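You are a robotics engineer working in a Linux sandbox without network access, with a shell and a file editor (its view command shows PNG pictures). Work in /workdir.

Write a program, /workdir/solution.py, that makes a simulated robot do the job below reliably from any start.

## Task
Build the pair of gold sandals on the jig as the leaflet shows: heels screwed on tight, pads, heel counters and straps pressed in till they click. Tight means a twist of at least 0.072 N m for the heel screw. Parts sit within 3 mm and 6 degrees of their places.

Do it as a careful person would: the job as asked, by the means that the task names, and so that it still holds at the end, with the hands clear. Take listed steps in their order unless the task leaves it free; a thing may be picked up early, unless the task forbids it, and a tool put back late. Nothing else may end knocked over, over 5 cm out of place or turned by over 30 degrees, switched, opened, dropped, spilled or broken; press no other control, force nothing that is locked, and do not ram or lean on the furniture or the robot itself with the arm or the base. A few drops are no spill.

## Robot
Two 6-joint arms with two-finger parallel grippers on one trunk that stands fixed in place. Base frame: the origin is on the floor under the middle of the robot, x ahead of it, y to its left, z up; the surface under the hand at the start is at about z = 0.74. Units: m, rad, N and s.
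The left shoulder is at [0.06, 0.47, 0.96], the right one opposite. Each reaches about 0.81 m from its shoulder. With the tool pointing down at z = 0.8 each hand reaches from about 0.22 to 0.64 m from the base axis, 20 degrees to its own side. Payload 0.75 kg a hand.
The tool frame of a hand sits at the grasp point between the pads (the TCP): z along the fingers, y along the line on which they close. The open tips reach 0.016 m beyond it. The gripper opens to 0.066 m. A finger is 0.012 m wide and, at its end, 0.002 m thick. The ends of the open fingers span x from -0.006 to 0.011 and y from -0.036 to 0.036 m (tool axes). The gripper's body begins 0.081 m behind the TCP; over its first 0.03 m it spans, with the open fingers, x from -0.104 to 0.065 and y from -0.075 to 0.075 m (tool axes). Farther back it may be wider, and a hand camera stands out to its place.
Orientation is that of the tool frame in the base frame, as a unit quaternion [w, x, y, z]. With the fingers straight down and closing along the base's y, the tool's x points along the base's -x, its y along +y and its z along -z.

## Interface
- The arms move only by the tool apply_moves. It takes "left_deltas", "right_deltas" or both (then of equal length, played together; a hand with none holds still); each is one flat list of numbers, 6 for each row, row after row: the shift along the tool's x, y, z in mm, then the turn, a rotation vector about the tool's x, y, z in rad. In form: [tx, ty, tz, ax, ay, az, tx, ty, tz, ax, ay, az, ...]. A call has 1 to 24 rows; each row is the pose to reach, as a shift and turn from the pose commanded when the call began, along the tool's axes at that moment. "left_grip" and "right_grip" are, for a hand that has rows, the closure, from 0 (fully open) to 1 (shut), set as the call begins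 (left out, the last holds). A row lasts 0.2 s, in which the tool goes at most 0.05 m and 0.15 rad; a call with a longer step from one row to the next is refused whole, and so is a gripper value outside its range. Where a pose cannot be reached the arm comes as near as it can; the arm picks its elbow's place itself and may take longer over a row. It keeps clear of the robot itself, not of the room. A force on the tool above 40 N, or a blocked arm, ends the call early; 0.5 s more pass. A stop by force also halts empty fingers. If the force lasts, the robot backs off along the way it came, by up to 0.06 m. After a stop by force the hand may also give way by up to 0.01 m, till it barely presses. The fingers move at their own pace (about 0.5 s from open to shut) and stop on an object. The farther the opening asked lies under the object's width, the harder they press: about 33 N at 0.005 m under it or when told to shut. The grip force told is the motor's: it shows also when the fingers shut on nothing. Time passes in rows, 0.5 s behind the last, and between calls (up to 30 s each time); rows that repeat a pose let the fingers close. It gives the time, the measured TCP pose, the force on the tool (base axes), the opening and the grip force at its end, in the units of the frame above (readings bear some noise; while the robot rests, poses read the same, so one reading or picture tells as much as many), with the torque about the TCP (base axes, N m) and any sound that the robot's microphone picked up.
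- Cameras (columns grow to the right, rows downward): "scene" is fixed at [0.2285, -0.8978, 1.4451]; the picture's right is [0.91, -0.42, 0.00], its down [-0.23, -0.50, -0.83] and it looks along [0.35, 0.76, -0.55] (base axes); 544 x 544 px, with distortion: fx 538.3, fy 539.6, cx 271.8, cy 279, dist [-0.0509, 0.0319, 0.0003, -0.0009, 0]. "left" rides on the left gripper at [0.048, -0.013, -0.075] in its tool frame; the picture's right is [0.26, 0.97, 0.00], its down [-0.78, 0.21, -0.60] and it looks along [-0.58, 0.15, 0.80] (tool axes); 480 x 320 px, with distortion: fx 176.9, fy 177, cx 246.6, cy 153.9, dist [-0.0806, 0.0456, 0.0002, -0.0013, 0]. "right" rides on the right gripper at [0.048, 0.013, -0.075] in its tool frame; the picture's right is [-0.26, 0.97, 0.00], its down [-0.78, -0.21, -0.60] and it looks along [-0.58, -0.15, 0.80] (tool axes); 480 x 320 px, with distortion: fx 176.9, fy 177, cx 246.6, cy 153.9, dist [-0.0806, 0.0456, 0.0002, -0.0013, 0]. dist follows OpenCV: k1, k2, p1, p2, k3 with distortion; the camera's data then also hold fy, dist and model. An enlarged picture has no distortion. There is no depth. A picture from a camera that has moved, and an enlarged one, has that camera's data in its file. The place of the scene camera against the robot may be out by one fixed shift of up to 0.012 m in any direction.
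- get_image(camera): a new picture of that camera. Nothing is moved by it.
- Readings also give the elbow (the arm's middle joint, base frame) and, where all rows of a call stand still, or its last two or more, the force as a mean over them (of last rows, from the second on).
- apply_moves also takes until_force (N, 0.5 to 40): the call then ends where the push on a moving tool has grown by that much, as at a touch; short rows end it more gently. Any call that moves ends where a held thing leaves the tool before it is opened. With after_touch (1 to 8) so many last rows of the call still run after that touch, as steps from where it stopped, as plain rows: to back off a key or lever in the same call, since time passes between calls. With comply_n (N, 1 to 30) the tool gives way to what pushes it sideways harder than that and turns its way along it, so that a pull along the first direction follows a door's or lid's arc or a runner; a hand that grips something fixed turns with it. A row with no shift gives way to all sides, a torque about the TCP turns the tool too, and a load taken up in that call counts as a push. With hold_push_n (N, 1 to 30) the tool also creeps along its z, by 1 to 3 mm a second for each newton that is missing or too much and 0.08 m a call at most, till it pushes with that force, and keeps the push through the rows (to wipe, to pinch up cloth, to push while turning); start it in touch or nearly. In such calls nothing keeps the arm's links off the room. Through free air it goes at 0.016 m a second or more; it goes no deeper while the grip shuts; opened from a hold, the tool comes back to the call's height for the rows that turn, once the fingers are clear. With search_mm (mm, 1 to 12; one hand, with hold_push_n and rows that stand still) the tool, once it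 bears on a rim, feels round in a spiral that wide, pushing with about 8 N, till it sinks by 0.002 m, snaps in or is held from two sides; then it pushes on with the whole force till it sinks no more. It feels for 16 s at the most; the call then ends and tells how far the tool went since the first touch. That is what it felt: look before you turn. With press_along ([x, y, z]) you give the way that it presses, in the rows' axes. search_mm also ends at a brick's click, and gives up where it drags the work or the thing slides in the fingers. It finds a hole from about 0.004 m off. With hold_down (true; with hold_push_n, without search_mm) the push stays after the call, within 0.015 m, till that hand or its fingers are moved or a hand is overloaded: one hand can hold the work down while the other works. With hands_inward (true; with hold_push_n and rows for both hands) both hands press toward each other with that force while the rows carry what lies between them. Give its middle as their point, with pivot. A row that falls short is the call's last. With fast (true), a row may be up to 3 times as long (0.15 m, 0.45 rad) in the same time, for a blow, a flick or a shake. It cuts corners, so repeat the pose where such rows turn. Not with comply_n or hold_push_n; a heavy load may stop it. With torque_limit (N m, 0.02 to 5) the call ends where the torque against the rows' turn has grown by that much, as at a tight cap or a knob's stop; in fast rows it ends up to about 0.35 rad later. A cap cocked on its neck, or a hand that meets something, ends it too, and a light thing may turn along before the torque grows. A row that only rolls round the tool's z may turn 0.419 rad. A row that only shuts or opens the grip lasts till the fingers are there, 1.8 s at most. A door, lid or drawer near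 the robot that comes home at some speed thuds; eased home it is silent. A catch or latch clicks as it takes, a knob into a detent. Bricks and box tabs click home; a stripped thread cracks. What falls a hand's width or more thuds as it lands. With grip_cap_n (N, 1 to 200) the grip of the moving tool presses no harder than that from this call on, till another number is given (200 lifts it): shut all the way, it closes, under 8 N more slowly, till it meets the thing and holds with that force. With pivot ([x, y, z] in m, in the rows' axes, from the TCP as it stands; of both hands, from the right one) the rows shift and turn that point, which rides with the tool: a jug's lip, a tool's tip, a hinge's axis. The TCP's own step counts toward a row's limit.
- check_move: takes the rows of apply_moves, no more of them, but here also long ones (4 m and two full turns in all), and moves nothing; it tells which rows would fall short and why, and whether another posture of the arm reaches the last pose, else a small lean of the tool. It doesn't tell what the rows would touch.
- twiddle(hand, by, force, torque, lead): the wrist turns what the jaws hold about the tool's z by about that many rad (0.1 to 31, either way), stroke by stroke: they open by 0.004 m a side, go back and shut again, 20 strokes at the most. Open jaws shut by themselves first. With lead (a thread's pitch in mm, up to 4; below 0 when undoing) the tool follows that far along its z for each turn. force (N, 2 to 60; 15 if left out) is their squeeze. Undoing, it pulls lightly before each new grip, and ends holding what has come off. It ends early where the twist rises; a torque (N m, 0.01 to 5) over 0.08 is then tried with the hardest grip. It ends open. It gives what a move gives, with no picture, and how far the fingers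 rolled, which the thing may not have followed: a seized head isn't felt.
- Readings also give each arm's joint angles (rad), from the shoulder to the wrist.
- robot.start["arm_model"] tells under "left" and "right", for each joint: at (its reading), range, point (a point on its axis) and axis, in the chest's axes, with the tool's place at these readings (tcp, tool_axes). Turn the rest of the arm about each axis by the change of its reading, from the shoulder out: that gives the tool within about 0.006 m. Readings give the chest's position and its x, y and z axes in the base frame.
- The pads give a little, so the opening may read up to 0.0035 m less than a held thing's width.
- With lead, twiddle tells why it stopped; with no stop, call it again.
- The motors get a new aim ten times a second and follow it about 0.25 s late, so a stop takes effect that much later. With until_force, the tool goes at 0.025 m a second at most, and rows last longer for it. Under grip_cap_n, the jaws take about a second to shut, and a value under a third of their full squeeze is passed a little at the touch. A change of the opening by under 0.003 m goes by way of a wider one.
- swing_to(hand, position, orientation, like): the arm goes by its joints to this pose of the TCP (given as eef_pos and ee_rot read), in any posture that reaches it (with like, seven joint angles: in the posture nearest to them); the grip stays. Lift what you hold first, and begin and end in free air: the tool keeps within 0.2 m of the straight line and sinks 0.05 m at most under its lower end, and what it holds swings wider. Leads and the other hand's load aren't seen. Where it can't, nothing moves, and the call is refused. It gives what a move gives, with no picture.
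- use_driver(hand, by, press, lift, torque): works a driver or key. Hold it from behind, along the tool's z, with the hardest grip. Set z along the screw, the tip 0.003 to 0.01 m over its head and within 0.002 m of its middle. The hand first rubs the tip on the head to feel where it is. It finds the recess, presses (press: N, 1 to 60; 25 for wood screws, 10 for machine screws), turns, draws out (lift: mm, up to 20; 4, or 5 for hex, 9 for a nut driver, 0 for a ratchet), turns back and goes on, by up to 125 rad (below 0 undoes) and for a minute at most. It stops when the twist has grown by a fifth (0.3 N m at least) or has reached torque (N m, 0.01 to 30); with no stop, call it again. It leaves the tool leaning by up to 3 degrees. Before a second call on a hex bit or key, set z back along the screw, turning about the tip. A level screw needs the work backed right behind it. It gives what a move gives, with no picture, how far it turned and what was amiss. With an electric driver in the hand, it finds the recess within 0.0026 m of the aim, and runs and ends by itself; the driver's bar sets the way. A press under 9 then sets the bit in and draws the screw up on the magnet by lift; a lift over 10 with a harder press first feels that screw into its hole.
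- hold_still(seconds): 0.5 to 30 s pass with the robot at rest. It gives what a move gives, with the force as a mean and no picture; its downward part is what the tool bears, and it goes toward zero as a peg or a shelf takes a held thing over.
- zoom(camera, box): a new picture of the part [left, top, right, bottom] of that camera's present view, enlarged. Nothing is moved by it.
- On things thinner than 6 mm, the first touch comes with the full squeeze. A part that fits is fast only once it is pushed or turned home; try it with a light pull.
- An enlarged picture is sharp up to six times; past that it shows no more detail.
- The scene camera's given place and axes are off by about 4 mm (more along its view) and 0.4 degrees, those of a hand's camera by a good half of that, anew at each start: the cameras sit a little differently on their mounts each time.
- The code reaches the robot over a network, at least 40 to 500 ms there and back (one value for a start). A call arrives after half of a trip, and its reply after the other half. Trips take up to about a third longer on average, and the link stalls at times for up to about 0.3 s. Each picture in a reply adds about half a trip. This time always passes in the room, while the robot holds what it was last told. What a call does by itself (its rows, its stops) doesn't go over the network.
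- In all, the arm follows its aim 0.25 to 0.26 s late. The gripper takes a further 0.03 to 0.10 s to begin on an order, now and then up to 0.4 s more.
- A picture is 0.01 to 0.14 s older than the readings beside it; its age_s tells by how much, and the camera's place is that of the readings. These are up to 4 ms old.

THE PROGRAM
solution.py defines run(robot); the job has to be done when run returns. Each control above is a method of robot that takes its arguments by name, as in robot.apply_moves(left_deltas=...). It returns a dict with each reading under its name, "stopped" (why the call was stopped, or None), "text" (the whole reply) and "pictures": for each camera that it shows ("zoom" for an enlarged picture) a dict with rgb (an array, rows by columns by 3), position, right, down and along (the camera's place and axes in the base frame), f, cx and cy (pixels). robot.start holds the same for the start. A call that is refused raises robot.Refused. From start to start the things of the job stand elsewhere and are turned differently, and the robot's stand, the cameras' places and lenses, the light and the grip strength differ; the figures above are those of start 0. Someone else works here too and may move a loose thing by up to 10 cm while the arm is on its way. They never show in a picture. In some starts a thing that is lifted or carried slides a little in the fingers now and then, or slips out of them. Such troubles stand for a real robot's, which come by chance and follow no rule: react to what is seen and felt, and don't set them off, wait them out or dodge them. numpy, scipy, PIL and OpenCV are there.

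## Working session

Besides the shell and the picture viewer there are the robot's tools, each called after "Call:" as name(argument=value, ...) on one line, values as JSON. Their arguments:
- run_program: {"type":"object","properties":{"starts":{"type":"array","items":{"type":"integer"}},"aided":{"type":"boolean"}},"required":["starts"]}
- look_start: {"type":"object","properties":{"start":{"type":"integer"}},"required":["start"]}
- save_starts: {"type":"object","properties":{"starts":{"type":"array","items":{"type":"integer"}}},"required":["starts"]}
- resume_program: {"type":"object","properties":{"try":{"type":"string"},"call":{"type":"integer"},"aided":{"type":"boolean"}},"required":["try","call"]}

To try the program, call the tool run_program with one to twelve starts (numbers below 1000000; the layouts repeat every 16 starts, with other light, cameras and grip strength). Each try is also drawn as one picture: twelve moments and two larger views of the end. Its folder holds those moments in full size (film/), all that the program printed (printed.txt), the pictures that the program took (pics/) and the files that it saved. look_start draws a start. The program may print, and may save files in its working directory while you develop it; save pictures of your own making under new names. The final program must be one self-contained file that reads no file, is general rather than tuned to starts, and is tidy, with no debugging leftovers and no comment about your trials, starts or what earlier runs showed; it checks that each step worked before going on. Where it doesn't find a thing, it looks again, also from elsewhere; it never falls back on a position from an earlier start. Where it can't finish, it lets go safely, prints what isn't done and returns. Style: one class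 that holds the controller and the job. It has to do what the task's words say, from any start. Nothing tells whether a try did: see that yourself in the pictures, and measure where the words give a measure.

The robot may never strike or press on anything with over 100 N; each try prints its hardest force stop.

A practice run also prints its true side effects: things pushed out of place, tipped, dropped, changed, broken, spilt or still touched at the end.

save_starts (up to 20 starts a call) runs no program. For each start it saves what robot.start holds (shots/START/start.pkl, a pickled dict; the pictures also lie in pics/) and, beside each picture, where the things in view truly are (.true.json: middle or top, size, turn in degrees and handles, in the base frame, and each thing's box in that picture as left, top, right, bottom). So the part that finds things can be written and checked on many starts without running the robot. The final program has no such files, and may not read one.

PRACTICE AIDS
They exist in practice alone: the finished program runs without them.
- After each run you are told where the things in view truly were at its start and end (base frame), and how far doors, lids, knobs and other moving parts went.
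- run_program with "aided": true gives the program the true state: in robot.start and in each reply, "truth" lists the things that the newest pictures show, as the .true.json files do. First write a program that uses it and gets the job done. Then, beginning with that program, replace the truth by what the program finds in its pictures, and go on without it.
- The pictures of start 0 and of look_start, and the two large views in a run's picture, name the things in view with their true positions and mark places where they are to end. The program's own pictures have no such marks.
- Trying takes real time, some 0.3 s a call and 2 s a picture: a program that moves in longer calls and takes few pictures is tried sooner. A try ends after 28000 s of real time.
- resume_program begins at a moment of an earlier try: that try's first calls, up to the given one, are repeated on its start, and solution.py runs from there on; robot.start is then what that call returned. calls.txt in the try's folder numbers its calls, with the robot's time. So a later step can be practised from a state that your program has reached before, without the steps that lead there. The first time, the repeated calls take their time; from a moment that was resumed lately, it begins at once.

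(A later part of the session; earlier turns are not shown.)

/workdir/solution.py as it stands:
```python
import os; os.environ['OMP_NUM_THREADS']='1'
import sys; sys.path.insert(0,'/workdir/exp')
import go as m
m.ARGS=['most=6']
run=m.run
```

```bash
cd /workdir; cat src/k_see.py src/l_choose.py
```

```text
    # ------------------------------------------------------------ looking

    def blinds(self, arm, joints):
        """The arm's parts, as things that block a view."""
        tool = tool_at(arm, joints)
        shoulder, _, elbow, wrist = apply(shifted(arm.base, arm.bias[12:]),
                                          chain(arm.hand, joints + arm.bias[:6])[2][:4])
        return ([node(tool @ pose(EY * side * arm.gap / 2), shape=shape)
                 for side, shape in zip((1, -1), self.limbs.fingers)]
                + [node(tool, shape=self.limbs.palm), node(tool @ mount_of(arm), shape=self.limbs.lens)]
                + [node(pose(a, facing(unit(b - a), EY + 0.1 * EX)), shape=self.limbs.link)
                   for a, b in ((shoulder, elbow), (elbow, wrist))])

    def snap(self, arm, point=None, radius=0.0):
        """A picture from a hand's camera: all of it, or enlarged round a point."""
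        camera = tool_at(arm, arm.joints) @ mount_of(arm)
        lens = self.robot.start["pictures"][arm.hand]
        size = np.array(lens["rgb"].shape[1::-1])
        middle = half = size / 2
        if point is not None:
            seen = apply(inv(camera), point)
            scale = lens["f"] / max(seen[2], 0.02)
            half = half * np.clip(radius * scale / half[1], 1 / 6, 1)
            middle = np.clip(seen[:2] * scale * 0.985 + (lens["cx"], lens["cy"]), half, size - half)
        box = [int(v) for v in np.round(np.r_[middle - half, middle + half])]
        picture = self.robot.zoom(camera=arm.hand, box=box)["pictures"]["zoom"]
        view = make_view(picture, node(camera), self.blinds(self.other(arm), self.other(arm).joints))
        view.blinds += [node(inv(camera) @ own.local, view.camera, own.shape) for own in self.blinds(arm, arm.joints)]
        view.joints = arm.joints
        balance(view, self.bodies())
        return view

    def lock_on(self, view, pivot, sigma):
        """Move a view's camera till the colours of the board lie where the picture shows them."""
        grid = np.stack(np.meshgrid(np.arange(-0.195, 0.2, 0.012), np.arange(-0.47, 0.47, 0.012)), -1)
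        rays = unit(level(grid.reshape(-1, 2), 0) - 5 * EZ)
        depth, paint, _ = cast(5 * EZ, rays, self.bodies())
        plain = np.isin(paint, (TABLE, MAT, JIG, WHITE, WOOD, CREAM))
        step = search_pose(view, 5 * EZ + rays[plain] * depth[plain, None], paint[plain], pivot, sigma)
        view.camera.local = inv(nudged(pose(pivot), step) @ pose(-pivot)) @ view.camera.local
        balance(view, self.bodies())

    def find_board(self):
        """Place the board against the robot, roughly, with the scene camera."""
        height, width = self.robot.start["pictures"]["scene"]["rgb"].shape[:2]
        picture = self.robot.zoom(camera="scene", box=[0, 0, width, height])["pictures"]["zoom"]
        camera = pose(picture["position"], facing(unit(picture["along"]), picture["down"]))
        view = make_view(picture, node(shifted(camera, -TABLE_HEIGHT * EZ)))
        grid = np.stack(np.meshgrid(np.arange(0.1, 0.9, 0.01), np.arange(-0.7, 0.7, 0.01)), -1)
        grid = level(grid.reshape(-1, 2), 0)
        green = lookup(paint_maps(view, [MAT], 1)[0], project(view, grid)[0]) > 0.6
        if green.sum() < 300:
            raise RuntimeError("the kit's board is not in sight")
        view.camera.local = shifted(view.camera.local, -np.percentile(grid[green], (3, 97), 0).mean(0))
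        self.lock_on(view, np.zeros(3), (0.03, 0.04, 1e-4, 1e-4, 1e-4, 0.1))
        fit([view], self.landmarks(), self.bodies(), [loose(view.camera, spread((25, 25, 5), (0.3, 0.3, 1.5)))])
        for arm in self.arms.values():
            base = view.camera.local @ inv(camera)
            middle, turn = inv(base)[:3, 3], rot(EZ * rotvec(base)[2])
            arm.base = pose(turn @ (shoulder_of(arm.hand) - (*middle[:2], TABLE_HEIGHT)), turn)

    def landmarks(self):
        return [self.board, self.jig] + [p for p in self.parts if p.kind.name.endswith("sole") and not p.parent]

    def survey(self, arm):
        """A whole picture, from which the arm also learns how far out its readings are."""
        view = self.snap(arm)
        known = len(arm.sightings)
        if known < 2:
            self.lock_on(view, tool_at(arm, arm.joints)[:3, 3], [0.012] * 3 + [0.05] * 3)
        result = fit([view], self.landmarks(), self.bodies(), [loose(view.camera, spread(10, 3) if known < 4 else spread(2, 0.6))],
                     (10, 5, 4) if known < 4 else (5, 4))
        if result.found.sum() > 200:
            doubt = 4 * result.covariance[0] + np.linalg.inv(spread(0.3, 0.08))
            arm.sightings.append((arm.joints, view.camera.local, np.linalg.inv(doubt)))
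            calibrate(arm)
        return view

    def look_from(self, arm, point, azimuth, height, distance):
        """Bring the camera as near as can be to this way of looking at a point."""
        wanted = heading(azimuth) * math.cos(height) + EZ * math.sin(height)
        tool = self.viewpoint(arm, point, lambda towards, far: 20 * abs(far - distance) - 10 * towards @ wanted)
        if tool is not None:
            self.travel(arm, tool, WIDEST)
        return tool is not None

    def scan(self, arm, stops):
        """From each of these ways of looking, a whole picture and its four quarters enlarged."""
        wholes, quarters = [], []
        for x, y, azimuth, height in stops:
            if self.look_from(arm, (x, y, 0.03), azimuth, height, 0.25 if len(arm.sightings) > 2 else 0.31):
                wholes.append(self.survey(arm))
                eye, rays = sight(wholes[-1], wholes[-1].size * list(itertools.product((0.25, 0.75), repeat=2)))
                quarters += [self.snap(arm, point, 0.46 * project(wholes[-1], point)[1]) for point in eye + rays]
            for view in wholes + quarters:
                view.smooth, view.camera.local = None, tool_at(arm, view.joints) @ mount_of(arm)
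        return wholes, quarters

    def viewpoint(self, arm, points, liking, subject=None):
        """The best tool pose from which the camera sees these points, or None.

        liking(towards, distance) is the cost of looking from each direction and distance.
        """
        points = np.reshape(points, (-1, 3))
        azimuth, height, distance, roll = (v.ravel() for v in np.meshgrid(
            around(24), np.arange(15, 90, 14) * DEG, (0.16, 0.2, 0.25, 0.31, 0.38, 0.46), around(16)))
        towards = np.c_[np.cos(azimuth) * np.cos(height), np.sin(azimuth) * np.cos(height), np.sin(height)]
        cameras = np.tile(np.eye(4), (len(roll), 1, 1))
        cameras[:, :3, 3] = points.mean(0) + towards * distance[:, None]
        cameras[:, :3, :3] = (facing(-towards, -EZ) @ Rotation.from_rotvec(np.outer(roll, EZ)).as_matrix()
                              @ rot(-0.35 * EX))
        tools = cameras @ inv(mount_of(arm))
        joints = joints_for(arm, tools)
        cost = liking(towards, distance) + 0.25 * np.abs(joints - arm.joints).max(1)
        good = np.flatnonzero((leeway(joints) > 0.08) & (cost < np.inf))
        hands = carried(tools[good], hand_balls(WIDEST))
        good = good[(lowest(hands) > CRUISING) & off_trunk(arm, hands + (0, 0, 0, 0.02))]
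        other, best = self.other(arm), (np.inf, None)
        around_it = self.bodies(subject) + self.blinds(other, other.joints)
        for k in good[np.argsort(cost[good])][:400]:
            if cost[k] > best[0]:
                break
            things, arms = self.clearance(arm, arm_balls(arm, joints[k]), 0.03)
            if things > 0.025 and arms > 0.045:
                eye = cameras[k, :3, 3]
                depth = cast(eye, unit(points - eye), around_it + self.blinds(arm, joints[k])[:2])[0]
                hidden = np.mean(depth < np.linalg.norm(points - eye, axis=1) - 3 * MM)
                if cost[k] + 4 * hidden < best[0] and self.route(arm, joints[k]) is not None:
                    best = (cost[k] + 4 * hidden, tools[k])
        return best[1]

    def inspect(self, point, radius, count, subject=None, seen=()):
        """Enlarged pictures of a place from different sides, also from those in seen."""
        points = point + 0.4 * radius * np.array([0 * EX, EX, -EX, EY, -EY])
        views, seen = [], list(seen)

        def liking(towards, distance):
            again = sum(np.maximum(towards @ way, 0) ** 2 + 0.4 * (towards[:, :2] @ way[:2]) ** 2 for way in seen)
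            return 5 * abs(towards[:, 2] - 0.65) + 8 * np.maximum(distance, 3.2 * radius - distance) + 2.5 * again

        for arm in self.free_arms(point):
            while len(views) < count:
                tool = self.viewpoint(arm, points, liking, subject)
                if tool is None:
                    break
                self.travel(arm, tool, WIDEST)
                views.append(self.snap(arm, point, radius))
                seen.append(unit(views[-1].camera.local[:3, 3] - point))
        return views

    def free_arms(self, point):
        """The arms that hold nothing, the nearer to a point first; the other gets out of its way."""
        arms = sorted((arm for arm in self.arms.values() if arm.held is None),
                      key=lambda arm: np.linalg.norm(arm.base[:3, 3] - point))
        if len(arms) > 1 and np.linalg.norm((tool_at(arms[1], arms[1].joints)[:3, 3] - point)[:2]) < 0.25:
            self.park(arms[1])
        return arms

    def watch(self, arm, points, subject):
        """Bring the other hand's camera to look across this arm's work. Gives the arms that see it."""
        other = self.other(arm)
        own = unit((tool_at(arm, arm.joints) @ mount_of(arm))[:3, 3] - points.mean(0))
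        tool = None if other.held is not None else self.viewpoint(
            other, points, lambda towards, far: 5 * abs(towards[:, 2] - 0.45) + 6 * far + 3 * (towards @ own) ** 2, subject)
        if tool is None:
            return [arm]
        self.travel(other, tool, WIDEST)
        return [arm, other]

    def measure(self, views, part, doubt=(3, 6), marks=(), reaches=(16, 8, 4)):
        """Fit a part to pictures, and to the marks in them. Gives the share of its outline found."""
        free = [loose(part, spread(*doubt))]
        free += [loose(mark, spread((0.7, 0.7, 0.2), (0.2, 0.2, 0.5))) for mark in marks if among(mark, self.parts)]
        free += [loose(view.camera, spread(1, 0.15) if marks else spread(0.4, 0.08)) for view in views]
        result = fit(views, [part, *marks], self.bodies(), free, reaches)
        share = result.found[0] / (result.shown[0] + 8)
        if share < SEEN:
            for item in free:
                item.frame.local = item.about
        return share

    def glance(self, arms, part):
        return [self.snap(arm, middle_of(part), part.shape.radius + 0.01) for arm in arms]

    # ------------------------------------------------------------ finding

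    def missing(self):
        """The kinds of which a part has yet to be found."""
        return [kind for name, kind in self.kinds.items()
                if sum(part.kind is kind for part in self.parts) < (1 if "sole" in name else 2)]

    def examine(self, point, kinds):
        """Look closely at a place, and take note of a part of these kinds if one lies there."""
        views = self.inspect(point, 0.011 + 1.2 * max(kind.shape.radius for kind in kinds), 3)
        found = recognise(views, self.bodies(), kinds, point) if len(views) > 1 else None
        if found is not None and found.share > RECOGNISED and not any(
                np.linalg.norm(middle_of(part) - middle_of(found)) < 6 * MM
                for part in self.parts if part.kind is found.kind):
            return self.add_part(found.kind.name, found.local)
        return None

    def comb(self, views, low, high):
        """Examine the places at which pictures of a stretch of the bench hint at missing parts."""
        votes, tried = poll(views, self.bodies(), low, high), []
        for _ in range(14):
            kinds = [kind for kind in self.missing() if kind.name not in SPECKS]
            points = [point for point in lumps(votes, self.bodies())
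                      if all(np.linalg.norm(point - other) > 0.015 for other in tried)]
            if not kinds or not points:
                break
            tried.append(min(points, key=lambda point: room(level([point], 0), self.parts, 0.03) < 0.022))
            self.examine(tried[-1], kinds)
        for kind in (kind for kind in self.missing() if kind.name in SPECKS):
            for point in specks(poll(views, self.bodies(), low, high) if tried else votes, SPECKS[kind.name])[:14]:
                if among(kind, self.missing()):
                    self.examine(point, [kind])

    def search_bench(self):
        """Look over the whole bench for the leaflet and for all parts that are missing."""
        wholes, quarters = [], []
        for arm in self.arms.values():
            if arm.held is None:
                side = SIDE[arm.hand]
                views = self.scan(arm, [(x, side * y, side * azimuth, height) for x, y, azimuth, height in TOUR])
                wholes, quarters = wholes + views[0], quarters + views[1]
                self.park(arm)
        frame = find_leaflet(wholes, self.bodies(self.leaflet))
        if frame is not None:
            self.leaflet.local, self.leaflet.shape = frame, leaflet_shape(220)
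        self.comb(quarters, *BENCH)

    def find_again(self, part):
        """Look for a part where it was last, and then round about."""
        self.parts = [other for other in self.parts if other is not part]
        point = middle_of(part)
        found = self.examine(point, [part.kind])
        if found is not None:
            found.missed = part.missed
            return
        stops = [(*point[:2], azimuth, 1.0) for azimuth in around(4)]
        self.comb(self.scan(self.free_arms(point)[0], stops)[1], *np.clip(point[:2] + [[-0.16], [0.16]], *BENCH))

    # ------------------------------------------------------------ planning

    def goal_costs(self, arm, part, grasps, goal):
        """For each grasp, the cost of putting the part in with it, and the part's best pose for that."""
        frames = shifted(goal, (part.kind.proud + (len(grasps) == 1) * 1.5 * MM) * EZ) @ part.kind.turns
        if len(frames) > 2:
            best = np.argmin(strain(arm, frames[:, None] @ grasps.tool)
                             + 0.08 * np.abs(joints_for(arm, frames[:, None] @ grasps.tool)[..., 5]), 0)
            turned = holds(part.kind.turns[best] @ grasps.tool, grasps.width, grasps.opening, grasps.cost)
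            cost = effort(arm, turned, frames[:1], self.bodies(part))[0]
        else:
            cost = effort(arm, grasps, frames, self.bodies(part))
            best, cost = cost.argmin(0), cost.min(0)
        return cost, goal @ part.kind.turns[best]

    def plan(self, part, goal):
        """The cheapest run of grasps, passed from hand to hand, that takes a part to its goal.

        Gives its cost and, for each grasp, the arm, the grasp and where the part is when taken.
        """
        grasps, bodies, holder = part.kind.grasps, self.bodies(part), self.holder(part)
        if holder is not None:
            grasps = np.concatenate([self.present_grasp(holder), grasps]).view(np.recarray)
        own = grasps.cost + sum(1.5 * alike(grasps, tool) for tool in part.missed)
        ends, picks, pool = {}, {}, assorted(grasps, own, 160, 0.55)
        for hand, arm in self.arms.items():
            ends[hand], picks[hand] = self.goal_costs(arm, part, grasps, goal)[0], own + np.inf
            if holder is None:
                picks[hand] = own + effort(arm, grasps, world(part)[None], bodies)[0]
            elif holder is arm:
                picks[hand][0], ends[hand][0] = 0, self.goal_costs(arm, part, grasps[:1], goal)[0][0]
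            for cost, count in ((picks[hand] + ends[hand], 1), (picks[hand], 16), (own + ends[hand], 24)):
                pool += assorted(grasps, cost, count, 0.4)
        pool, queue, seen, order = np.unique(pool), [], set(), itertools.count()

        def consider(cost, run):
            hand, k, _ = run[-1]
            least = cost + min(ends[hand][k], PASS_COST + 1 + min(ends[OTHER[hand]].min(), PASS_COST + 1))
            if least < np.inf and (hand, k) not in seen:
                heapq.heappush(queue, (least, next(order), cost, run))

        for hand, k in itertools.product(HANDS, pool):
            consider(picks[hand][k], [(hand, k, world(part))])
        best = (np.inf, [])
        while queue and queue[0][0] < best[0] - 0.5:
            cost, run = heapq.heappop(queue)[2:]
            hand, k, frame = run[-1]
            if (hand, k) in seen:
                continue
            if frame is None:
                more, frame = meeting(self.arms[OTHER[hand]], grasps[[run[-2][1]]], self.arms[hand], grasps[[k]], bodies)
                consider(cost + more, run[:-1] + [(hand, k, frame)])
                continue
            seen.add((hand, k))
            if cost + ends[hand][k] < best[0]:
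                best = (cost + ends[hand][k], run)
            for j, more in zip(pool, jostling(grasps[[k]], grasps[pool], own[pool])):
                consider(cost + PASS_COST + more, run + [(OTHER[hand], j, None)])
        return best[0], [(self.arms[hand], grasps[[k]], frame) for hand, k, frame in best[1]]

    def holder(self, part):
        return next((arm for arm in self.arms.values() if arm.held is part), None)

    def present_grasp(self, arm):
        return holds([inv(arm.held.local)], [arm.gap], [arm.opening], [0.0])

    def seat(self, step, side):
        """Where the part of a step belongs, going by the parts under it as they were measured."""
        shoe, frame = self.shoes[side], pose(np.array([SOCKET_X, SIDE[side] * SOCKET_Y, JIG_TOP]) * MM)
        if step == "sole":
            dowel = self.kinds[side + " sole"].lead
            return shifted(frame, (apply(world(shoe["heel"]), dowel) - apply(frame, dowel)) * (1, 1, 0))
        return frame if step == "heel" else world(shoe["sole"]) @ self.kinds[step].seat

    def choose(self, step, sides):
        """Of the shoes that still need this step, the one to do first and the loose part for it."""
        used = [part for shoe in self.shoes.values() for part in shoe.values()]
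        parts = sorted((part for part in self.parts if part.kind.name.endswith(step) and not among(part, used)),
                       key=lambda part: (part.kind.name, -middle_of(part)[1]))
        if len(parts) < len(sides):
            raise RuntimeError("a part is missing: " + step)
        best = (np.inf, [(sides[0], parts[0], 0.0, [])])
        for order in (parts, parts[::-1])[:len(sides) // 2 * (1 if step == "sole" else 2)]:
            if best[0] > 2 * PASS_COST:
                jobs = [(side, part, *self.plan(part, self.seat(step, side))) for side, part in zip(sides, order)]
                best = min(best, (sum(min(job[2], 99) for job in jobs), jobs), key=lambda pair: pair[0])
        # A part in the hand goes first, then one that an arm has to carry across the other shoe.
        return max(best[1], key=lambda job: (self.holder(job[1]) is not None, bool(job[3]),
                                             bool(job[3]) and job[3][-1][0].hand != job[0]))[:2]
```

```bash
cd /workdir; cat src/e_arm.py src/f_plan.py
```

```text
from a_geom import *  # DEV


# ---------------------------------------------------------------- arms

UPPER_ARM = np.array([0.05955, 0.0, 0.3])
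FOREARM, WRIST = 0.3, 0.1997
TOOL_AXES = np.array([[0.0, 0, 1], [0, 1, 0], [-1, 0, 0]])
DOWN = np.diag([-1.0, 1, -1])
JOINT_LOW = np.array([-1.4, -0.9, 0.4, -2.6, 0.22, -2.95])
JOINT_HIGH = np.array([1.5, 1.21, 2.75, 2.6, 2.05, 2.95])
# With the elbow straighter than this, the hand jumps about by millimetres as it moves.
STEADY_ELBOW = 1.05
STIFFNESS = np.array([43.0, 265, 227, 10.4, 37, 10.4])


def chain(hand, joints):
    """The tool's pose from the shoulder, with each joint's axis and a point on it."""
    sign = -SIDE[hand]
    steps = ((EZ * sign, 0, np.zeros(3)), (EY, 0, UPPER_ARM), (EY, -math.pi / 2, EX * FOREARM),
             (EX * sign, 0, np.zeros(3)), (EY, 0, np.zeros(3)), (EX * sign, 0, EX * WRIST))
    turn, point, axes, points = np.eye(3), np.zeros(3), [], []
    for angle, (axis, zero, link) in zip(joints, steps):
        axes.append(turn @ axis)
        points.append(point)
        turn = turn @ rot(axis * (angle + zero))
        point = point + turn @ link
    return pose(point, turn @ TOOL_AXES), np.array(axes), np.array(points)


def forward(hand, joints):
    return chain(hand, joints)[0]


def jacobian(hand, joints):
    tool, axes, points = chain(hand, joints)
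    return np.vstack([np.cross(axes, tool[:3, 3] - points).T, axes.T])


def inverse(hand, tools):
    """Joint angles (elbow up, wrist bent down) for tool poses given from the shoulder."""
    sign, upper = -SIDE[hand], np.linalg.norm(UPPER_ARM)
    x, y, z = np.moveaxis(tools[..., :3, 3] - tools[..., :3, 2] * WRIST, -1, 0)
    swing, reach = np.arctan2(y, x), np.sqrt(x * x + y * y + z * z)
    rise = np.arcsin(z / reach)
    shoulder = np.arccos(np.clip((upper ** 2 + reach ** 2 - FOREARM ** 2) / (2 * upper * reach), -1, 1))
    pitch = np.arcsin(np.clip(upper * np.sin(shoulder) / FOREARM, -1, 1)) - rise
    lift = math.atan2(UPPER_ARM[2], UPPER_ARM[0]) - rise - shoulder
    ahead = np.stack([np.cos(swing) * np.cos(pitch), np.sin(swing) * np.cos(pitch), -np.sin(pitch)], -1)
    aside = np.stack([-np.sin(swing), np.cos(swing), 0 * swing], -1)
    rest = np.stack([ahead, aside, np.cross(ahead, aside)], -2) @ tools[..., :3, :3] @ TOOL_AXES.T
    return np.stack([sign * swing, lift, pitch - lift + math.pi / 2,
                     sign * np.arctan2(rest[..., 1, 0], -rest[..., 2, 0]),
                     np.arccos(np.clip(rest[..., 0, 0], -1, 1)),
                     sign * np.arctan2(rest[..., 0, 1], rest[..., 0, 2])], -1)


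def leeway(joints):
    """How far the joints are from the nearest end of their useful range (rad)."""
    return np.minimum(joints - JOINT_LOW, JOINT_HIGH - joints).min(-1)


def lag(hand, joints):
    """How far a command must lie from the joints: the sag, and the friction either way."""
    tool, axes, points = chain(hand, joints)
    masses = ((0.8, 0.3 * points[1] + 0.7 * points[2], 2), (0.75, 0.35 * points[2] + 0.65 * points[3], 3),
              (0.75, apply(tool, (-0.02, 0, -0.11)), 6))
    load = np.zeros(6)
    for mass, centre, count in masses:
        load[:count] += np.sum(axes * np.cross(centre - points, -9.81 * mass * EZ), 1)[:count]
    sag = -load * (0, 3.4, 1.8, 0, 6.0, 0)
    friction = np.array([2.2, 7, 7.5, 2.3, 2.8, 3.5]) + np.abs(load) * (0, 2.1, 0, 0, 0, 0)
    return sag * 1e-3, friction * 1e-3


MOUNTS = {"left": pose((0.048, -0.013, -0.075), (-0.5443, -0.4189, 1.2644)),
          "right": pose((0.048, 0.013, -0.075), (-0.4485, -0.5834, 1.759))}
# What the readings may be out by: six joint zeros, the camera on its mount, the shoulder's place.
BIAS_SPREAD = np.r_[0.03, 0.01, 0.01, 0.06, 0.06, 0.06, [0.002] * 3, [0.004] * 3, [0.015] * 3]
WIDEST = 0.066


def read_joints(hand, reply):
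    """Joint angles from a reply, sharpened with its finer reading of the tool's pose."""
    w, x, y, z = reply[hand + "_ee_rot"]
    tool = pose(reply[hand + "_eef_pos"] - shoulder_of(hand), Rotation.from_quat([x, y, z, w]).as_matrix())
    joints = np.delete(reply[hand + "_joint angles"], 2)
    weight = np.array([8.0, 8, 8, 1, 1, 1])
    rows = jacobian(hand, joints) * weight[:, None]
    wrong = offset(tool, forward(hand, joints)) * weight
    return joints + np.linalg.solve(rows.T @ rows + np.eye(6), rows.T @ wrong)


def shoulder_of(hand):
    return np.array([0.06, 0.47 * SIDE[hand], 0.96])


def tool_at(arm, joints):
    """Where the tool truly is, in the world, at these readings."""
    return shifted(arm.base, arm.bias[12:]) @ forward(arm.hand, joints + arm.bias[:6])


def joints_for(arm, tools):
    """The readings at which the tool truly has these world poses."""
    return inverse(arm.hand, inv(shifted(arm.base, arm.bias[12:])) @ tools) - arm.bias[:6]


def small_move(arm, step, point):
    """The change of the joints for a small step of a point of the tool; a stretched arm leans instead."""
    rows = jacobian(arm.hand, arm.joints + arm.bias[:6])
    rows = np.vstack([arm.base[:3, :3] @ rows[:3], arm.base[:3, :3] @ rows[3:]])
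    rows[:3] -= skew(tool_at(arm, arm.joints)[:3, :3] @ point) @ rows[3:]
    pull = rows.T * np.repeat([0.2 * MM, 0.2 * DEG], 3) ** -2
    return np.linalg.solve(pull @ rows + np.eye(6) / 0.012 ** 2, pull @ step)


def mount_of(arm):
    return nudged(MOUNTS[arm.hand], arm.bias[6:12])


def calibrate(arm):
    """Fit the arm's biases to all the camera poses that pictures have given so far."""
    for _ in range(6 if len(arm.sightings) < 10 else 2):
        normal, right = np.diag(BIAS_SPREAD ** -2), -arm.bias / BIAS_SPREAD ** 2
        base = shifted(arm.base, arm.bias[12:])
        for joints, seen, information in arm.sightings:
            tool, axes, points = chain(arm.hand, joints + arm.bias[:6])
            tool, axes = base @ tool, axes @ base[:3, :3].T
            camera = tool @ mount_of(arm)
            rows = np.zeros((6, 15))
            rows[:3, :6], rows[3:, :6] = np.cross(axes, camera[:3, 3] - apply(base, points)).T, axes.T
            rows[:3, 6:9] = rows[3:, 9:12] = tool[:3, :3]
            rows[:3, 12:] = np.eye(3)
            wrong = offset(seen, camera)
            pull = rows.T @ information / math.sqrt(1 + wrong @ information @ wrong / 12)
            normal, right = normal + pull @ rows, right + pull @ wrong
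        arm.bias = arm.bias + np.linalg.solve(normal, right)
from c_models import *  # DEV
from e_arm import *  # DEV


# ---------------------------------------------------------------- room to move

TIP = np.array([3.0, 0, 16.2]) * MM


def finger_balls():
    balls, z = [], 15.0
    while z > -75:
        x0, x1, inner, outer = (np.interp(-z, -FINGER[:, 0], column) for column in FINGER.T[1:])
        radius = (outer - inner) / 2
        across = np.linspace(x0 + 0.8 * radius, x1 - 0.8 * radius, round((x1 - x0) / radius / 1.5))
        balls += [(x, inner + radius, z, radius) for x in across]
        z -= 1.3 * radius
    return np.array(balls) * MM


FINGER_BALLS = finger_balls()
PALM_BALLS = MM * np.array([(0, y, -106, 27) for y in (-50, -17, 17, 50)]
                           + [(-45, 0, -106, 27), (-80, 0, -106, 28), (54, 13, -87, 20), (54, -13, -87, 20),
                              (0, 0, -140, 42), (0, 0, -175, 42), (0, 0, -205, 45)])
SHUT_BALLS = np.vstack([FINGER_BALLS, FINGER_BALLS * (1, -1, 1, 1), PALM_BALLS])
SPARSE = np.flatnonzero((np.arange(len(SHUT_BALLS)) % 2 == 0) | (SHUT_BALLS[:, 3] > 8 * MM))
PARTING = np.outer(np.repeat([0.5, -0.5, 0], [len(FINGER_BALLS)] * 2 + [len(PALM_BALLS)]), (0, 1, 0, 0))


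def hand_balls(gap):
    """Balls (x, y, z, radius) that fill the gripper at an opening, or at each of many, in tool axes."""
    return SHUT_BALLS + np.multiply.outer(gap, PARTING)


def carried(frames, balls):
    """Balls moved into one frame or into each of many."""
    centres = balls[..., :3] @ np.swapaxes(frames[..., :3, :3], -1, -2) + frames[..., None, :3, 3]
    return np.concatenate([centres, np.broadcast_to(balls[..., 3:], centres.shape[:-1] + (1,))], -1)


def arm_balls(arm, joints):
    """Balls that fill the arm, its gripper and what that holds."""
    tool, _, points = chain(arm.hand, joints + arm.bias[:6])
    balls = hand_balls(arm.gap)
    if arm.held is not None:
        balls = np.vstack([balls, carried(arm.held.local, arm.held.shape.balls)])
    if arm.spinning:
        balls = np.vstack([balls] + [carried(pose(turn=EZ * angle), PALM_BALLS[5:6]) for angle in around(12)])
    links = np.vstack([np.linspace(points[0], points[2], 5), np.linspace(points[2], points[3], 8)])
    return carried(shifted(arm.base, arm.bias[12:]), np.vstack([carried(tool, balls), level(links, 0.045)]))


def lowest(balls):
    return (balls[..., 2] - balls[..., 3]).min(-1)


def off_trunk(arm, balls):
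    """Whether the gripper, the first of these balls, keeps away from the robot's trunk."""
    return (balls[..., 0] - balls[..., 3])[..., :len(SHUT_BALLS)].min(-1) > arm.base[0, 3] + 0.115


def skinned(shape):
    """The shape with points on its skin, so that distances to it are exact."""
    shape.tree = cKDTree(scatter(shape, int(shape.area.sum() / MM ** 2))[0])
    shape.boxes = np.array([(shape.points.min(0), shape.points.max(0))])
    shape.balls = level(scatter(shape, int(shape.area.sum() / (9 * MM) ** 2) + 10)[0], 2 * MM)
    return shape


def room(balls, bodies, enough):
    """The least distance from each set of balls to the bodies, up to what is enough."""
    flat = balls.reshape(-1, 4)
    least = np.full(len(flat), enough)
    for body in bodies if len(flat) else ():
        centres, boxes = apply(inv(world(body)), flat[:, :3]).T, body.shape.boxes[..., None]
        whole = np.maximum(boxes[:, 0].min(0) - centres, centres - boxes[:, 1].max(0))
        near = np.flatnonzero(whole.max(0) - flat[:, 3] < least)
        centres = centres[:, near]
        if body.shape.tree is not None:
            distance = body.shape.tree.query(centres.T, eps=0.03)[0]
        else:
            beyond = np.maximum(boxes[:, 0] - centres, centres - boxes[:, 1])
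            distance = (np.linalg.norm(np.maximum(beyond, 0), axis=1) + np.minimum(beyond.max(1), 0)).min(0)
        least[near] = np.minimum(least[near], distance - flat[near, 3])
    return least.reshape(balls.shape[:-1]).min(-1, initial=enough)


def between(balls, others, smallest=4 * MM):
    """The least distance from each set of balls to some other balls."""
    others = others[others[:, 3] > smallest]
    square = (np.sum(balls[..., :3] ** 2, -1)[..., None] + np.sum(others[:, :3] ** 2, 1)
              - 2 * balls[..., :3] @ others[:, :3].T)
    return (np.sqrt(np.abs(square)) - others[:, 3] - balls[..., 3:]).min((-1, -2))


# ---------------------------------------------------------------- ways to hold the parts

def around(count):
    return np.arange(count) * 2 * math.pi / count


def heading(angle):
    return np.array([math.cos(angle), math.sin(angle), 0])


def facing(z, y):
    """Axes with the given z, and y as near to the given one as can be."""
    x = unit(np.cross(y, z))
    return np.stack([x, np.cross(z, x), np.broadcast_to(z, x.shape)], -1)


def attitudes(fold):
    """Turns spread evenly over all that a part can have."""
    k = np.arange(36) + 0.5
    height, angle = 1 - k / 18, k * 2.399963
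    axes = facing(np.c_[np.sqrt(1 - height ** 2)[:, None] * np.c_[np.cos(angle), np.sin(angle)], height], EY + 0.01 * EX)
    return np.vstack([axes @ rot(EZ * roll / fold) for roll in around(max(8 // fold, 1))])


ALL_TURNS = np.array([pose(turn=turn) for turn in attitudes(1)])
HAND_TO_HAND = 8 * MM
PASS_COST = 2.0


def pinch(middle, line, width, opening, past, cost=0.0, aside=(0,)):
    """Fingers closing along a line on a spot of a part (mm). They reach past the spot by so much,
    which may lie aside of their middle."""
    return [Record(middle=np.array(middle) * MM, line=line, width=width * MM, cost=cost + 0.2 * abs(shift),
                   opening=min(opening * MM, WIDEST), spot=TIP + np.array([shift, 0, -past]) * MM)
            for shift in aside]


def skewed(middle, line, axis, width, depth, spare, past, cost, angles):
    """Pinches across a width that are turned about an axis, so that they hold by its corners."""
    found = []
    for angle in sorted({sign * a * DEG for a in angles for sign in (1, -1)}):
        span = width * math.cos(angle) + depth * abs(math.sin(angle))
        found += pinch(middle, rot(axis * angle) @ line, span, span + spare, past, cost + 2 * abs(angle))
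    return found


def pinches(kind, side=1):
    """All the ways in which a kind of part can be pinched."""
    found = []
    if kind == "heel":
        for angle, (z, radius, cost) in itertools.product(around(16)[:8], ((39, 23.4, 0), (15, 18.4, 0.3))):
            width = radius * (1 + math.cos(max(0.558 - min(angle, math.pi - angle), 0)))
            found += pinch(z * EZ - heading(angle) * (radius - width / 2) * np.sign(math.cos(angle)),
                           heading(angle), width, width + 20, 6, cost + 0.4 * abs(math.cos(angle)))
    elif kind == "sole":
        edges, under = sole_profile()
        for x, turn, cost in ((67, 0.03, 0), (45, 0.1, 1), (25, 0, 1.5)):
            found += skewed((x, side * edges(x).mean(), under(x) + 4), heading(90 * DEG + side * turn), EZ,
                            np.ptp(edges(x)), 30, 20, 8, cost, (0, 10, 20))
    elif kind == "screw":
        for angle in around(24)[:12]:
            found += pinch(2 * EZ, heading(angle), 9, 22, 3) + pinch(2 * EZ, heading(angle), 9, 20, 2, 0.2, (-2.7, 2.7))
        for angle in around(8)[:4]:
            found += pinch(-11 * EZ, heading(angle), 4.8, 14, 3, 0.5)
    elif kind == "pad":
        for angle in around(24)[:12]:
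            found += pinch(3.2 * EZ, heading(angle), 29, 42, 2) + pinch(3.2 * EZ, heading(angle), 29, 42, 1.5, 0, (-4, 4))
    elif kind == "counter":
        found += pinch((-1, 0, 16), EY, 53.6, 66, 5)
        for angle in (-0.2, 0.2):
            found += pinch((-1, 0, 14), heading(90 * DEG + angle), 54.2, 66, 5, 0.3)
        for along, below in itertools.product((-0.9, -0.7, -0.5, -0.25, 0, 0.25, 0.5, 0.7, 0.9), (False, True)):
            up = abs(7 / counter_wall(along, 1.0)[2] - (not below))
            point = counter_wall(along, up)
            normal = unit(np.cross(counter_wall(along + 0.01, up) - point, counter_wall(along, up + 0.01) - point))
            found += pinch(point - 1.7 * normal, normal, 3.6, 15, 4, 0.7)
    else:
        if kind == "bow":
            found += skewed(8 * EZ, EY, EZ, 56.4, 9, 20, 4, 0, (0, 10))
            found += pinch(9 * EZ, EY, 56.4, 66, 1, 0, (-3.5, 3.5))
            found += skewed(28.1 * EZ, EZ, EY, 13, 2, 9, 2, 0.6, (0, 15))
        along = [-0.85, -0.75, -0.66, 0.66, 0.75, 0.85] if kind == "bow" else [-0.8, -0.65, -0.5, -0.25, 0, 0.25, 0.5, 0.65, 0.8]
        thick = 5 if kind == "bow" else 4
        for point, normal, half in zip(*arch(kind, np.array(along))):
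            found += pinch(point - thick / 2 * normal, normal, thick, 15, 4, 0.5)
            for edge in (half - 2, 2 - half):
                found += pinch(point - thick / 2 * normal + edge * EX, normal, thick, 11.5, 2, 0.9)
            found += skewed(point - 1.6 * normal, EX, np.cross(normal, EX), 2 * half, 3.2, 14, 4,
                            abs(point[1]) / 50, (0, 16, 26, 36) if abs(point[1]) > 24 else (0,))
    return found


def holds(tools, widths, openings, costs):
    """A set of grasps: tool poses in the part's axes."""
    return np.rec.fromarrays([tools, widths, openings, costs], dtype=[
        ("tool", float, (4, 4)), ("width", float), ("opening", float), ("cost", float)])


def hands_on(grasps, gaps, back=0.0):
    """The gripper's balls for each grasp, in the part's axes."""
    return carried(grasps.tool @ pose(-back * EZ), hand_balls(gaps))


def grasps_for(shape, ways):
    """All grasps of a part that its own shape leaves room for."""
    part, found = [node(np.eye(4), shape=shape)], []
    for way in ways:
        first = unit(np.cross(way.line, EZ if abs(way.line[2]) < 0.9 else EY))
        axes = [facing(rot(way.line * angle) @ first, sign * way.line) for angle in around(32) for sign in (1, -1)]
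        grasps = holds([pose(way.middle - turn @ way.spot, turn) for turn in axes],
                       *np.outer((way.width, way.opening, way.cost), np.ones(len(axes))))
        grasps = grasps[room(hands_on(grasps, grasps.width + 2 * MM), part, MM) > 0.2 * MM]
        for back in (0, 0.01, 0.02, 0.035):
            grasps = grasps[room(hands_on(grasps, grasps.opening, back), part, 2 * MM) > 1.5 * MM]
        found.append(grasps)
    return np.concatenate(found).view(np.recarray)


def central(grasps, lead):
    """Which grasps hold a part over the middle of what goes into the shoe."""
    return np.linalg.norm((grasps.tool @ np.r_[TIP - 4 * MM * EZ, 1])[:, :2] - lead[:2], axis=1) < 10 * MM


def pokes(top):
    """Grasps that put the shut fingertips on the top of a part, so many mm over its origin."""
    turns = [rot(EZ * angle) @ DOWN @ rot(EY * lean * DEG) for angle in around(16) for lean in range(-48, 49, 8)]
    tools = [pose(top * MM * EZ - turn @ (TIP - np.clip(30 * turn[2, 0], -5, 5) * MM * EX), turn) for turn in turns]
    return holds(tools, *np.zeros((2, len(tools))), [0.2 + 1.5 * abs(turn[1, 2]) for turn in turns])


def strain(arm, tools):
    """A cost for holding the tool at these poses; infinite where the arm can't."""
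    joints = joints_for(arm, tools)
    spare, stretch = leeway(joints), np.maximum(STEADY_ELBOW - joints[..., 2], 0)
    lean = np.arccos(np.clip(-tools[..., 2, 2], -1, 1))
    return np.where(spare > 0, 0.8 * lean ** 2 + 12 * np.maximum(0.3 - spare, 0) ** 2 + 4 * stretch ** 2, np.inf)


def crowding(clear):
    """A cost for having so little room round the gripper."""
    return np.where(clear > 0.4 * MM, 1.5 * np.maximum(1 - clear / (6 * MM), 0) ** 2, np.inf)


def effort(arm, grasps, frames, bodies):
    """For each pose of a part and each grasp, the cost of having the hand on it there."""
    tools = frames[:, None] @ grasps.tool
    cost = np.max([strain(arm, t) for t in (tools, tools @ pose(-0.04 * EZ), pose(0.02 * EZ) @ tools)], 0)
    cost += 0.08 * np.abs(joints_for(arm, tools)[..., 5])
    for row, frame in zip(cost, frames):
        able = np.flatnonzero(row < np.inf)
        for some in np.array_split(able, len(able) // 200 + 1):
            balls = [carried(frame, hands_on(grasps[some], grasps.opening[some], back)) for back in (0, 0.015, 0.04)]
            row[some] += crowding(np.min([room(b + (0, 0, 0, 0.15) * b, bodies, 6 * MM) for b in balls], 0))
            row[some[~off_trunk(arm, balls[0]) | ~off_trunk(arm, balls[-1])]] = np.inf
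    return cost


def assorted(grasps, cost, count, within=0.35):
    """The numbers of the cheapest grasps that are unlike each other."""
    cost, found = cost.copy(), []
    while len(found) < count and cost.min() < np.inf:
        found.append(np.argmin(cost))
        cost[alike(grasps, grasps.tool[found[-1]], within)] = np.inf
    return found


def alike(grasps, tool, within=0.35):
    return (np.abs(grasps.tool - tool) * (1, 1, 1, 25)).max((1, 2)) < within


def jostling(given, grasps, cost):
    """Costs of grasps, raised by how near each comes to a hand that holds the part already."""
    cost = np.where(grasps.tool[:, :3, 2] @ given.tool[0, :3, 2] < 0.5, cost, np.inf)
    able = np.flatnonzero(cost < np.inf)
    there = (hands_on(given, given.opening)[0, SPARSE] * (1, 1, 1, 1.3)).astype(np.float32)
    for some in np.array_split(able, len(able) // 100 + 1):
        balls = hands_on(grasps[some], grasps.opening[some])[:, SPARSE] * (1, 1, 1, 1.3)
        clear = between(balls.astype(np.float32), there, 0) / HAND_TO_HAND
        cost[some] += np.where(clear > 1, 2 * np.maximum(1 - clear / 3, 0), np.inf)
    return cost


def meeting(giver, given, taker, taken, bodies):
    """The best pose of a part for passing it from one hand's grasp to the other's, and its cost."""
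    hands = [hands_on(grasp, grasp.opening)[0] for grasp in (given, taken)]
    middle = (giver.base[1, 3] + taker.base[1, 3]) / 2
    places = np.array(list(itertools.product((-0.08, 0.02), middle + np.array([-0.1, 0, 0.1]), (0.14, 0.19))))
    frames = np.tile(ALL_TURNS, (len(places), 1, 1))
    frames[:, :3, 3] = np.repeat(places, len(ALL_TURNS), 0)
    cost = 3 * frames[:, 2, 3]
    for arm, grasp in ((giver, given), (taker, taken)):
        tools = frames @ grasp.tool[0]
        cost = cost + 0.3 * np.maximum(strain(arm, tools), strain(arm, tools @ pose(-0.05 * EZ)))
        frames, cost = frames[cost < np.inf], cost[cost < np.inf]
    for k in np.argsort(cost)[:12]:
        balls = carried(frames[k], np.vstack(hands))
        if lowest(balls) > 0.06 and room(balls, bodies, 0.02) > 0.01:
            return cost[k], frames[k]
    return np.inf, None
```

```bash
cd /workdir; cat exp/go.py; cat tools/build.py; cat tools/l.sh; cat exp/x7.py | head -60
```

```text
# full job with logging to log.txt, checkpoints (ck_N.pkl, N = call number) and overlays (v/N_*.jpg). args: [ck=path] [upto=step] [most=mishaps]
from lab import *
import traceback
np.set_printoptions(precision=1)
ARGS=[]
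SC=np.repeat([1e3,1/DEG],3)
class Stop(Exception): pass
class G(Lab):
    def say(s,*a): print('#%d t%.0f'%(s.robot.n,s.robot.last['clock']),*a,flush=True)
    def pic(s,tag,views,targets):
        os.makedirs('v',exist_ok=True); cv2.imwrite('v/%d_%s.jpg'%(s.robot.n,tag.replace(' ','')),np.hstack([cv2.resize(draw(v,targets,s.bodies(),spacing=5),(480,320)) for v in views]))
    def measure(s,views,part,*a,**k):
        old=world(part); r=super().measure(views,part,*a,**k); s.say('   meas',sys._getframe(1).f_code.co_name,len(views),'%.2f'%r,offset(world(part),old)*SC); s.pic(part.kind.name,views,[part]+list(a[1] if len(a)>1 else [])); return r
    def inspect(s,*a,**k): s.lastviews=super().inspect(*a,**k); return s.lastviews
    def examine(s,point,kinds):
        p=super().examine(point,kinds); s.say(' examine',(point*1e3).round(),p and (p.kind.name,(world(p)[:3,3]*1e3).round(),'up %.2f'%world(p)[2,2]))
        if s.lastviews: s.pic('ex',s.lastviews,[p] if p else [])
        s.lastviews=None; return p
    def plan(s,part,goal):
        c,run=super().plan(part,goal); s.say('  plan',part.kind.name,'%.1f'%c,'>'.join('%s%.0f/t%.0f'%(a.hand[0],g.width[0]*1e3,np.arccos(np.clip(-g.tool[0,2,2],-1,1))/DEG) for a,g,f in run)); return c,run
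    def pinch_part(s,a,p,g):
        try: super().pinch_part(a,p,g)
        finally: s.say('  pinch',a.hand,p.kind.name,'gap %.1f of %.1f'%(a.gap*1e3,g.width[0]*1e3),a.squeeze,s.miss(a,world(p)@g.tool[0],TIP)[:3]*1e3)
    def nudge(s,a,step,pt):
        super().nudge(a,step,pt); m=-s.miss(a,s.cg,pt)*1e3; s.cl.append('(%.1f %.1f %.1f|%.0f)'%(*m[:3],s.robot.last[a.hand+'_contact_force'][2]))
    def creep(s,a,goal,*k):
        s.cg,s.cl=goal,[]
        try: return super().creep(a,goal,*k)
        finally: s.say('  creep',len(s.cl),''.join(s.cl[-9:]))
    def push(s,a,F,pt):
        T=tool_at(a,a.joints); super().push(a,F,pt)
        if F>1: s.say('   push',F,-s.miss(a,T,TIP)[:3]*1e3,s.robot.last[a.hand+'_contact_force'])
    def gauge(s,arms,part,step,side,*k):
        seat=super().gauge(arms,part,step,side,*k)
        if k: s.say('  sits',step,side,offset(world(part),seat)*SC,part.fast,s.near(part.kind.name,part))
        return seat
    def advance(s):
        step,sides=s.undone()[0]; s.lastviews=None
        s.say('STEP',step,sides); s.save(str(s.robot.n))
        if step==s.opt().get('upto'): raise Stop
        super().advance()
    def near(s,name,part): return min(s.tr(name)+[([999]*3,0,0)],key=lambda t:np.linalg.norm(t[0]-middle_of(part)*1e3))
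    def opt(s): return dict(a.split('=') for a in ARGS)
    def mishap(s):
        s.say('MISHAP',[f.name for f in traceback.extract_tb(sys.exc_info()[2])][1:]); G.bad.append('#%d %s'%(s.robot.n,sys.exc_info()[1])); s.lastviews=None; s.save(str(s.robot.n))
        if len(G.bad)>=int(s.opt().get('most',12)): raise Stop
    bad=[]
def run(robot):
    out=sys.stdout; sys.stdout=open('log.txt','w',1); s=G(robot); s.B=truths(int(os.getcwd().split('start')[-1].split('_')[0]))[0]; t=time.time()
    if 'ck' in s.opt():
        e=s.load('/workdir/runs/'+s.opt()['ck']); s.start_up=lambda:0
    try: s.run()
    except Stop: pass
    except Exception: traceback.print_exc(file=sys.stdout); print(traceback.format_exc()[-400:],file=out)
    finally: sys.stdout=out; print('left',s.undone()[:1],'|'.join(G.bad)[:500],'cpu %.0f real %.0f'%(time.process_time(),time.time()-t)); pickle.dump(s.robot.log,open('log.pkl','wb'))
import glob,sys
def text(dev):
    out=''
    for f in sorted(glob.glob('/workdir/src/[a-z]_*.py')):
        body=''.join(l for l in open(f) if '# DEV' not in l or dev and not l.startswith('from')).strip('\n')
        out+=('' if not out else '\n\n' if body.startswith('    ') else '\n\n\n')+body
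    return out+'\n'
open('/workdir/exp/built.py','w').write(text(True))
if len(sys.argv)>1:
    open('/workdir/solution.py','w').write(text(False) if sys.argv[1]=='final' else "import os; os.environ['OMP_NUM_THREADS']='1'\nimport sys; sys.path.insert(0,'/workdir/exp')\nimport %s as m\nm.ARGS=%r\nrun=m.run\n"%(sys.argv[1],sys.argv[2:]))
#!/bin/bash
# l.sh run from to : log lines between call numbers
awk -v a=$2 -v b=$3 '{ if (match($0,/^ *#[0-9]+/)) { s=substr($0,RSTART,RLENGTH); gsub(/[ #]/,"",s); n=s+0 } if (n>=a && n<=b) print }' /workdir/runs/$1/log.txt | sed 's/  */ /g; s/ t[0-9]* / /; s/measure_in_hand/inhand/; s/\[ /[/g; s/array//' | cut -c1-${4:-200}
from go import *
def run(robot):
    s=G(robot); s.B=truths(0)[0]; s.load('/workdir/runs/040_start0/ck_589.pkl'); s.say=lambda *a:0
    tr=s.tr; s.tr=lambda n:tr(n)[0]
    sc=s.shoes['right']['screw']; a=s.arms['right']; o=s.other(a); s.free_arms=lambda p:[a]; a,axes=s.over_screw(sc)
    def rep(tag): print(tag,'%.2f %.1f'%(a.twist,a.gap*1e3),s.tr('screw')[1:],end='; ')
    for mode in ('stop','stop','fast','impact','impact'):
        s.roll(a,-STROKE-rolled(a)); s.glide(a,s.on_screw(a,axes,'right',.005)); s.find_head([a,o],'right'); s.creep(a,s.on_screw(a,axes,'right',0),SPINDLE,0,-.005)
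        s.grip(a,0); s.push(a,4,world(sc)[:3,3]); rep(mode)
        if mode=='stop':
            for k in range(2): s.play(a,[pose(turn=EZ*.4*(i//4+1)) for i in range(24)],None); a.aim[5]+=2.4; rep('')
        if mode=='fast':
            for k in range(4): s.note(s.robot.apply_moves(right_deltas=[0,0,0,0,0,.44,0,0,0,0,0,.88],fast=True)); a.aim[5]+=.88; rep('')
        if mode=='impact':
            for k in range(5): s.grip(a,.02); s.roll(a,1.,0); rep('')
        print(); s.push(a,1,world(sc)[:3,3]); s.grip(a,a.opening); s.glide(a,s.on_screw(a,axes,'right',.005))
    s.back_off(a,.025); s.save(str(s.robot.n)); print(s.robot.n)
```

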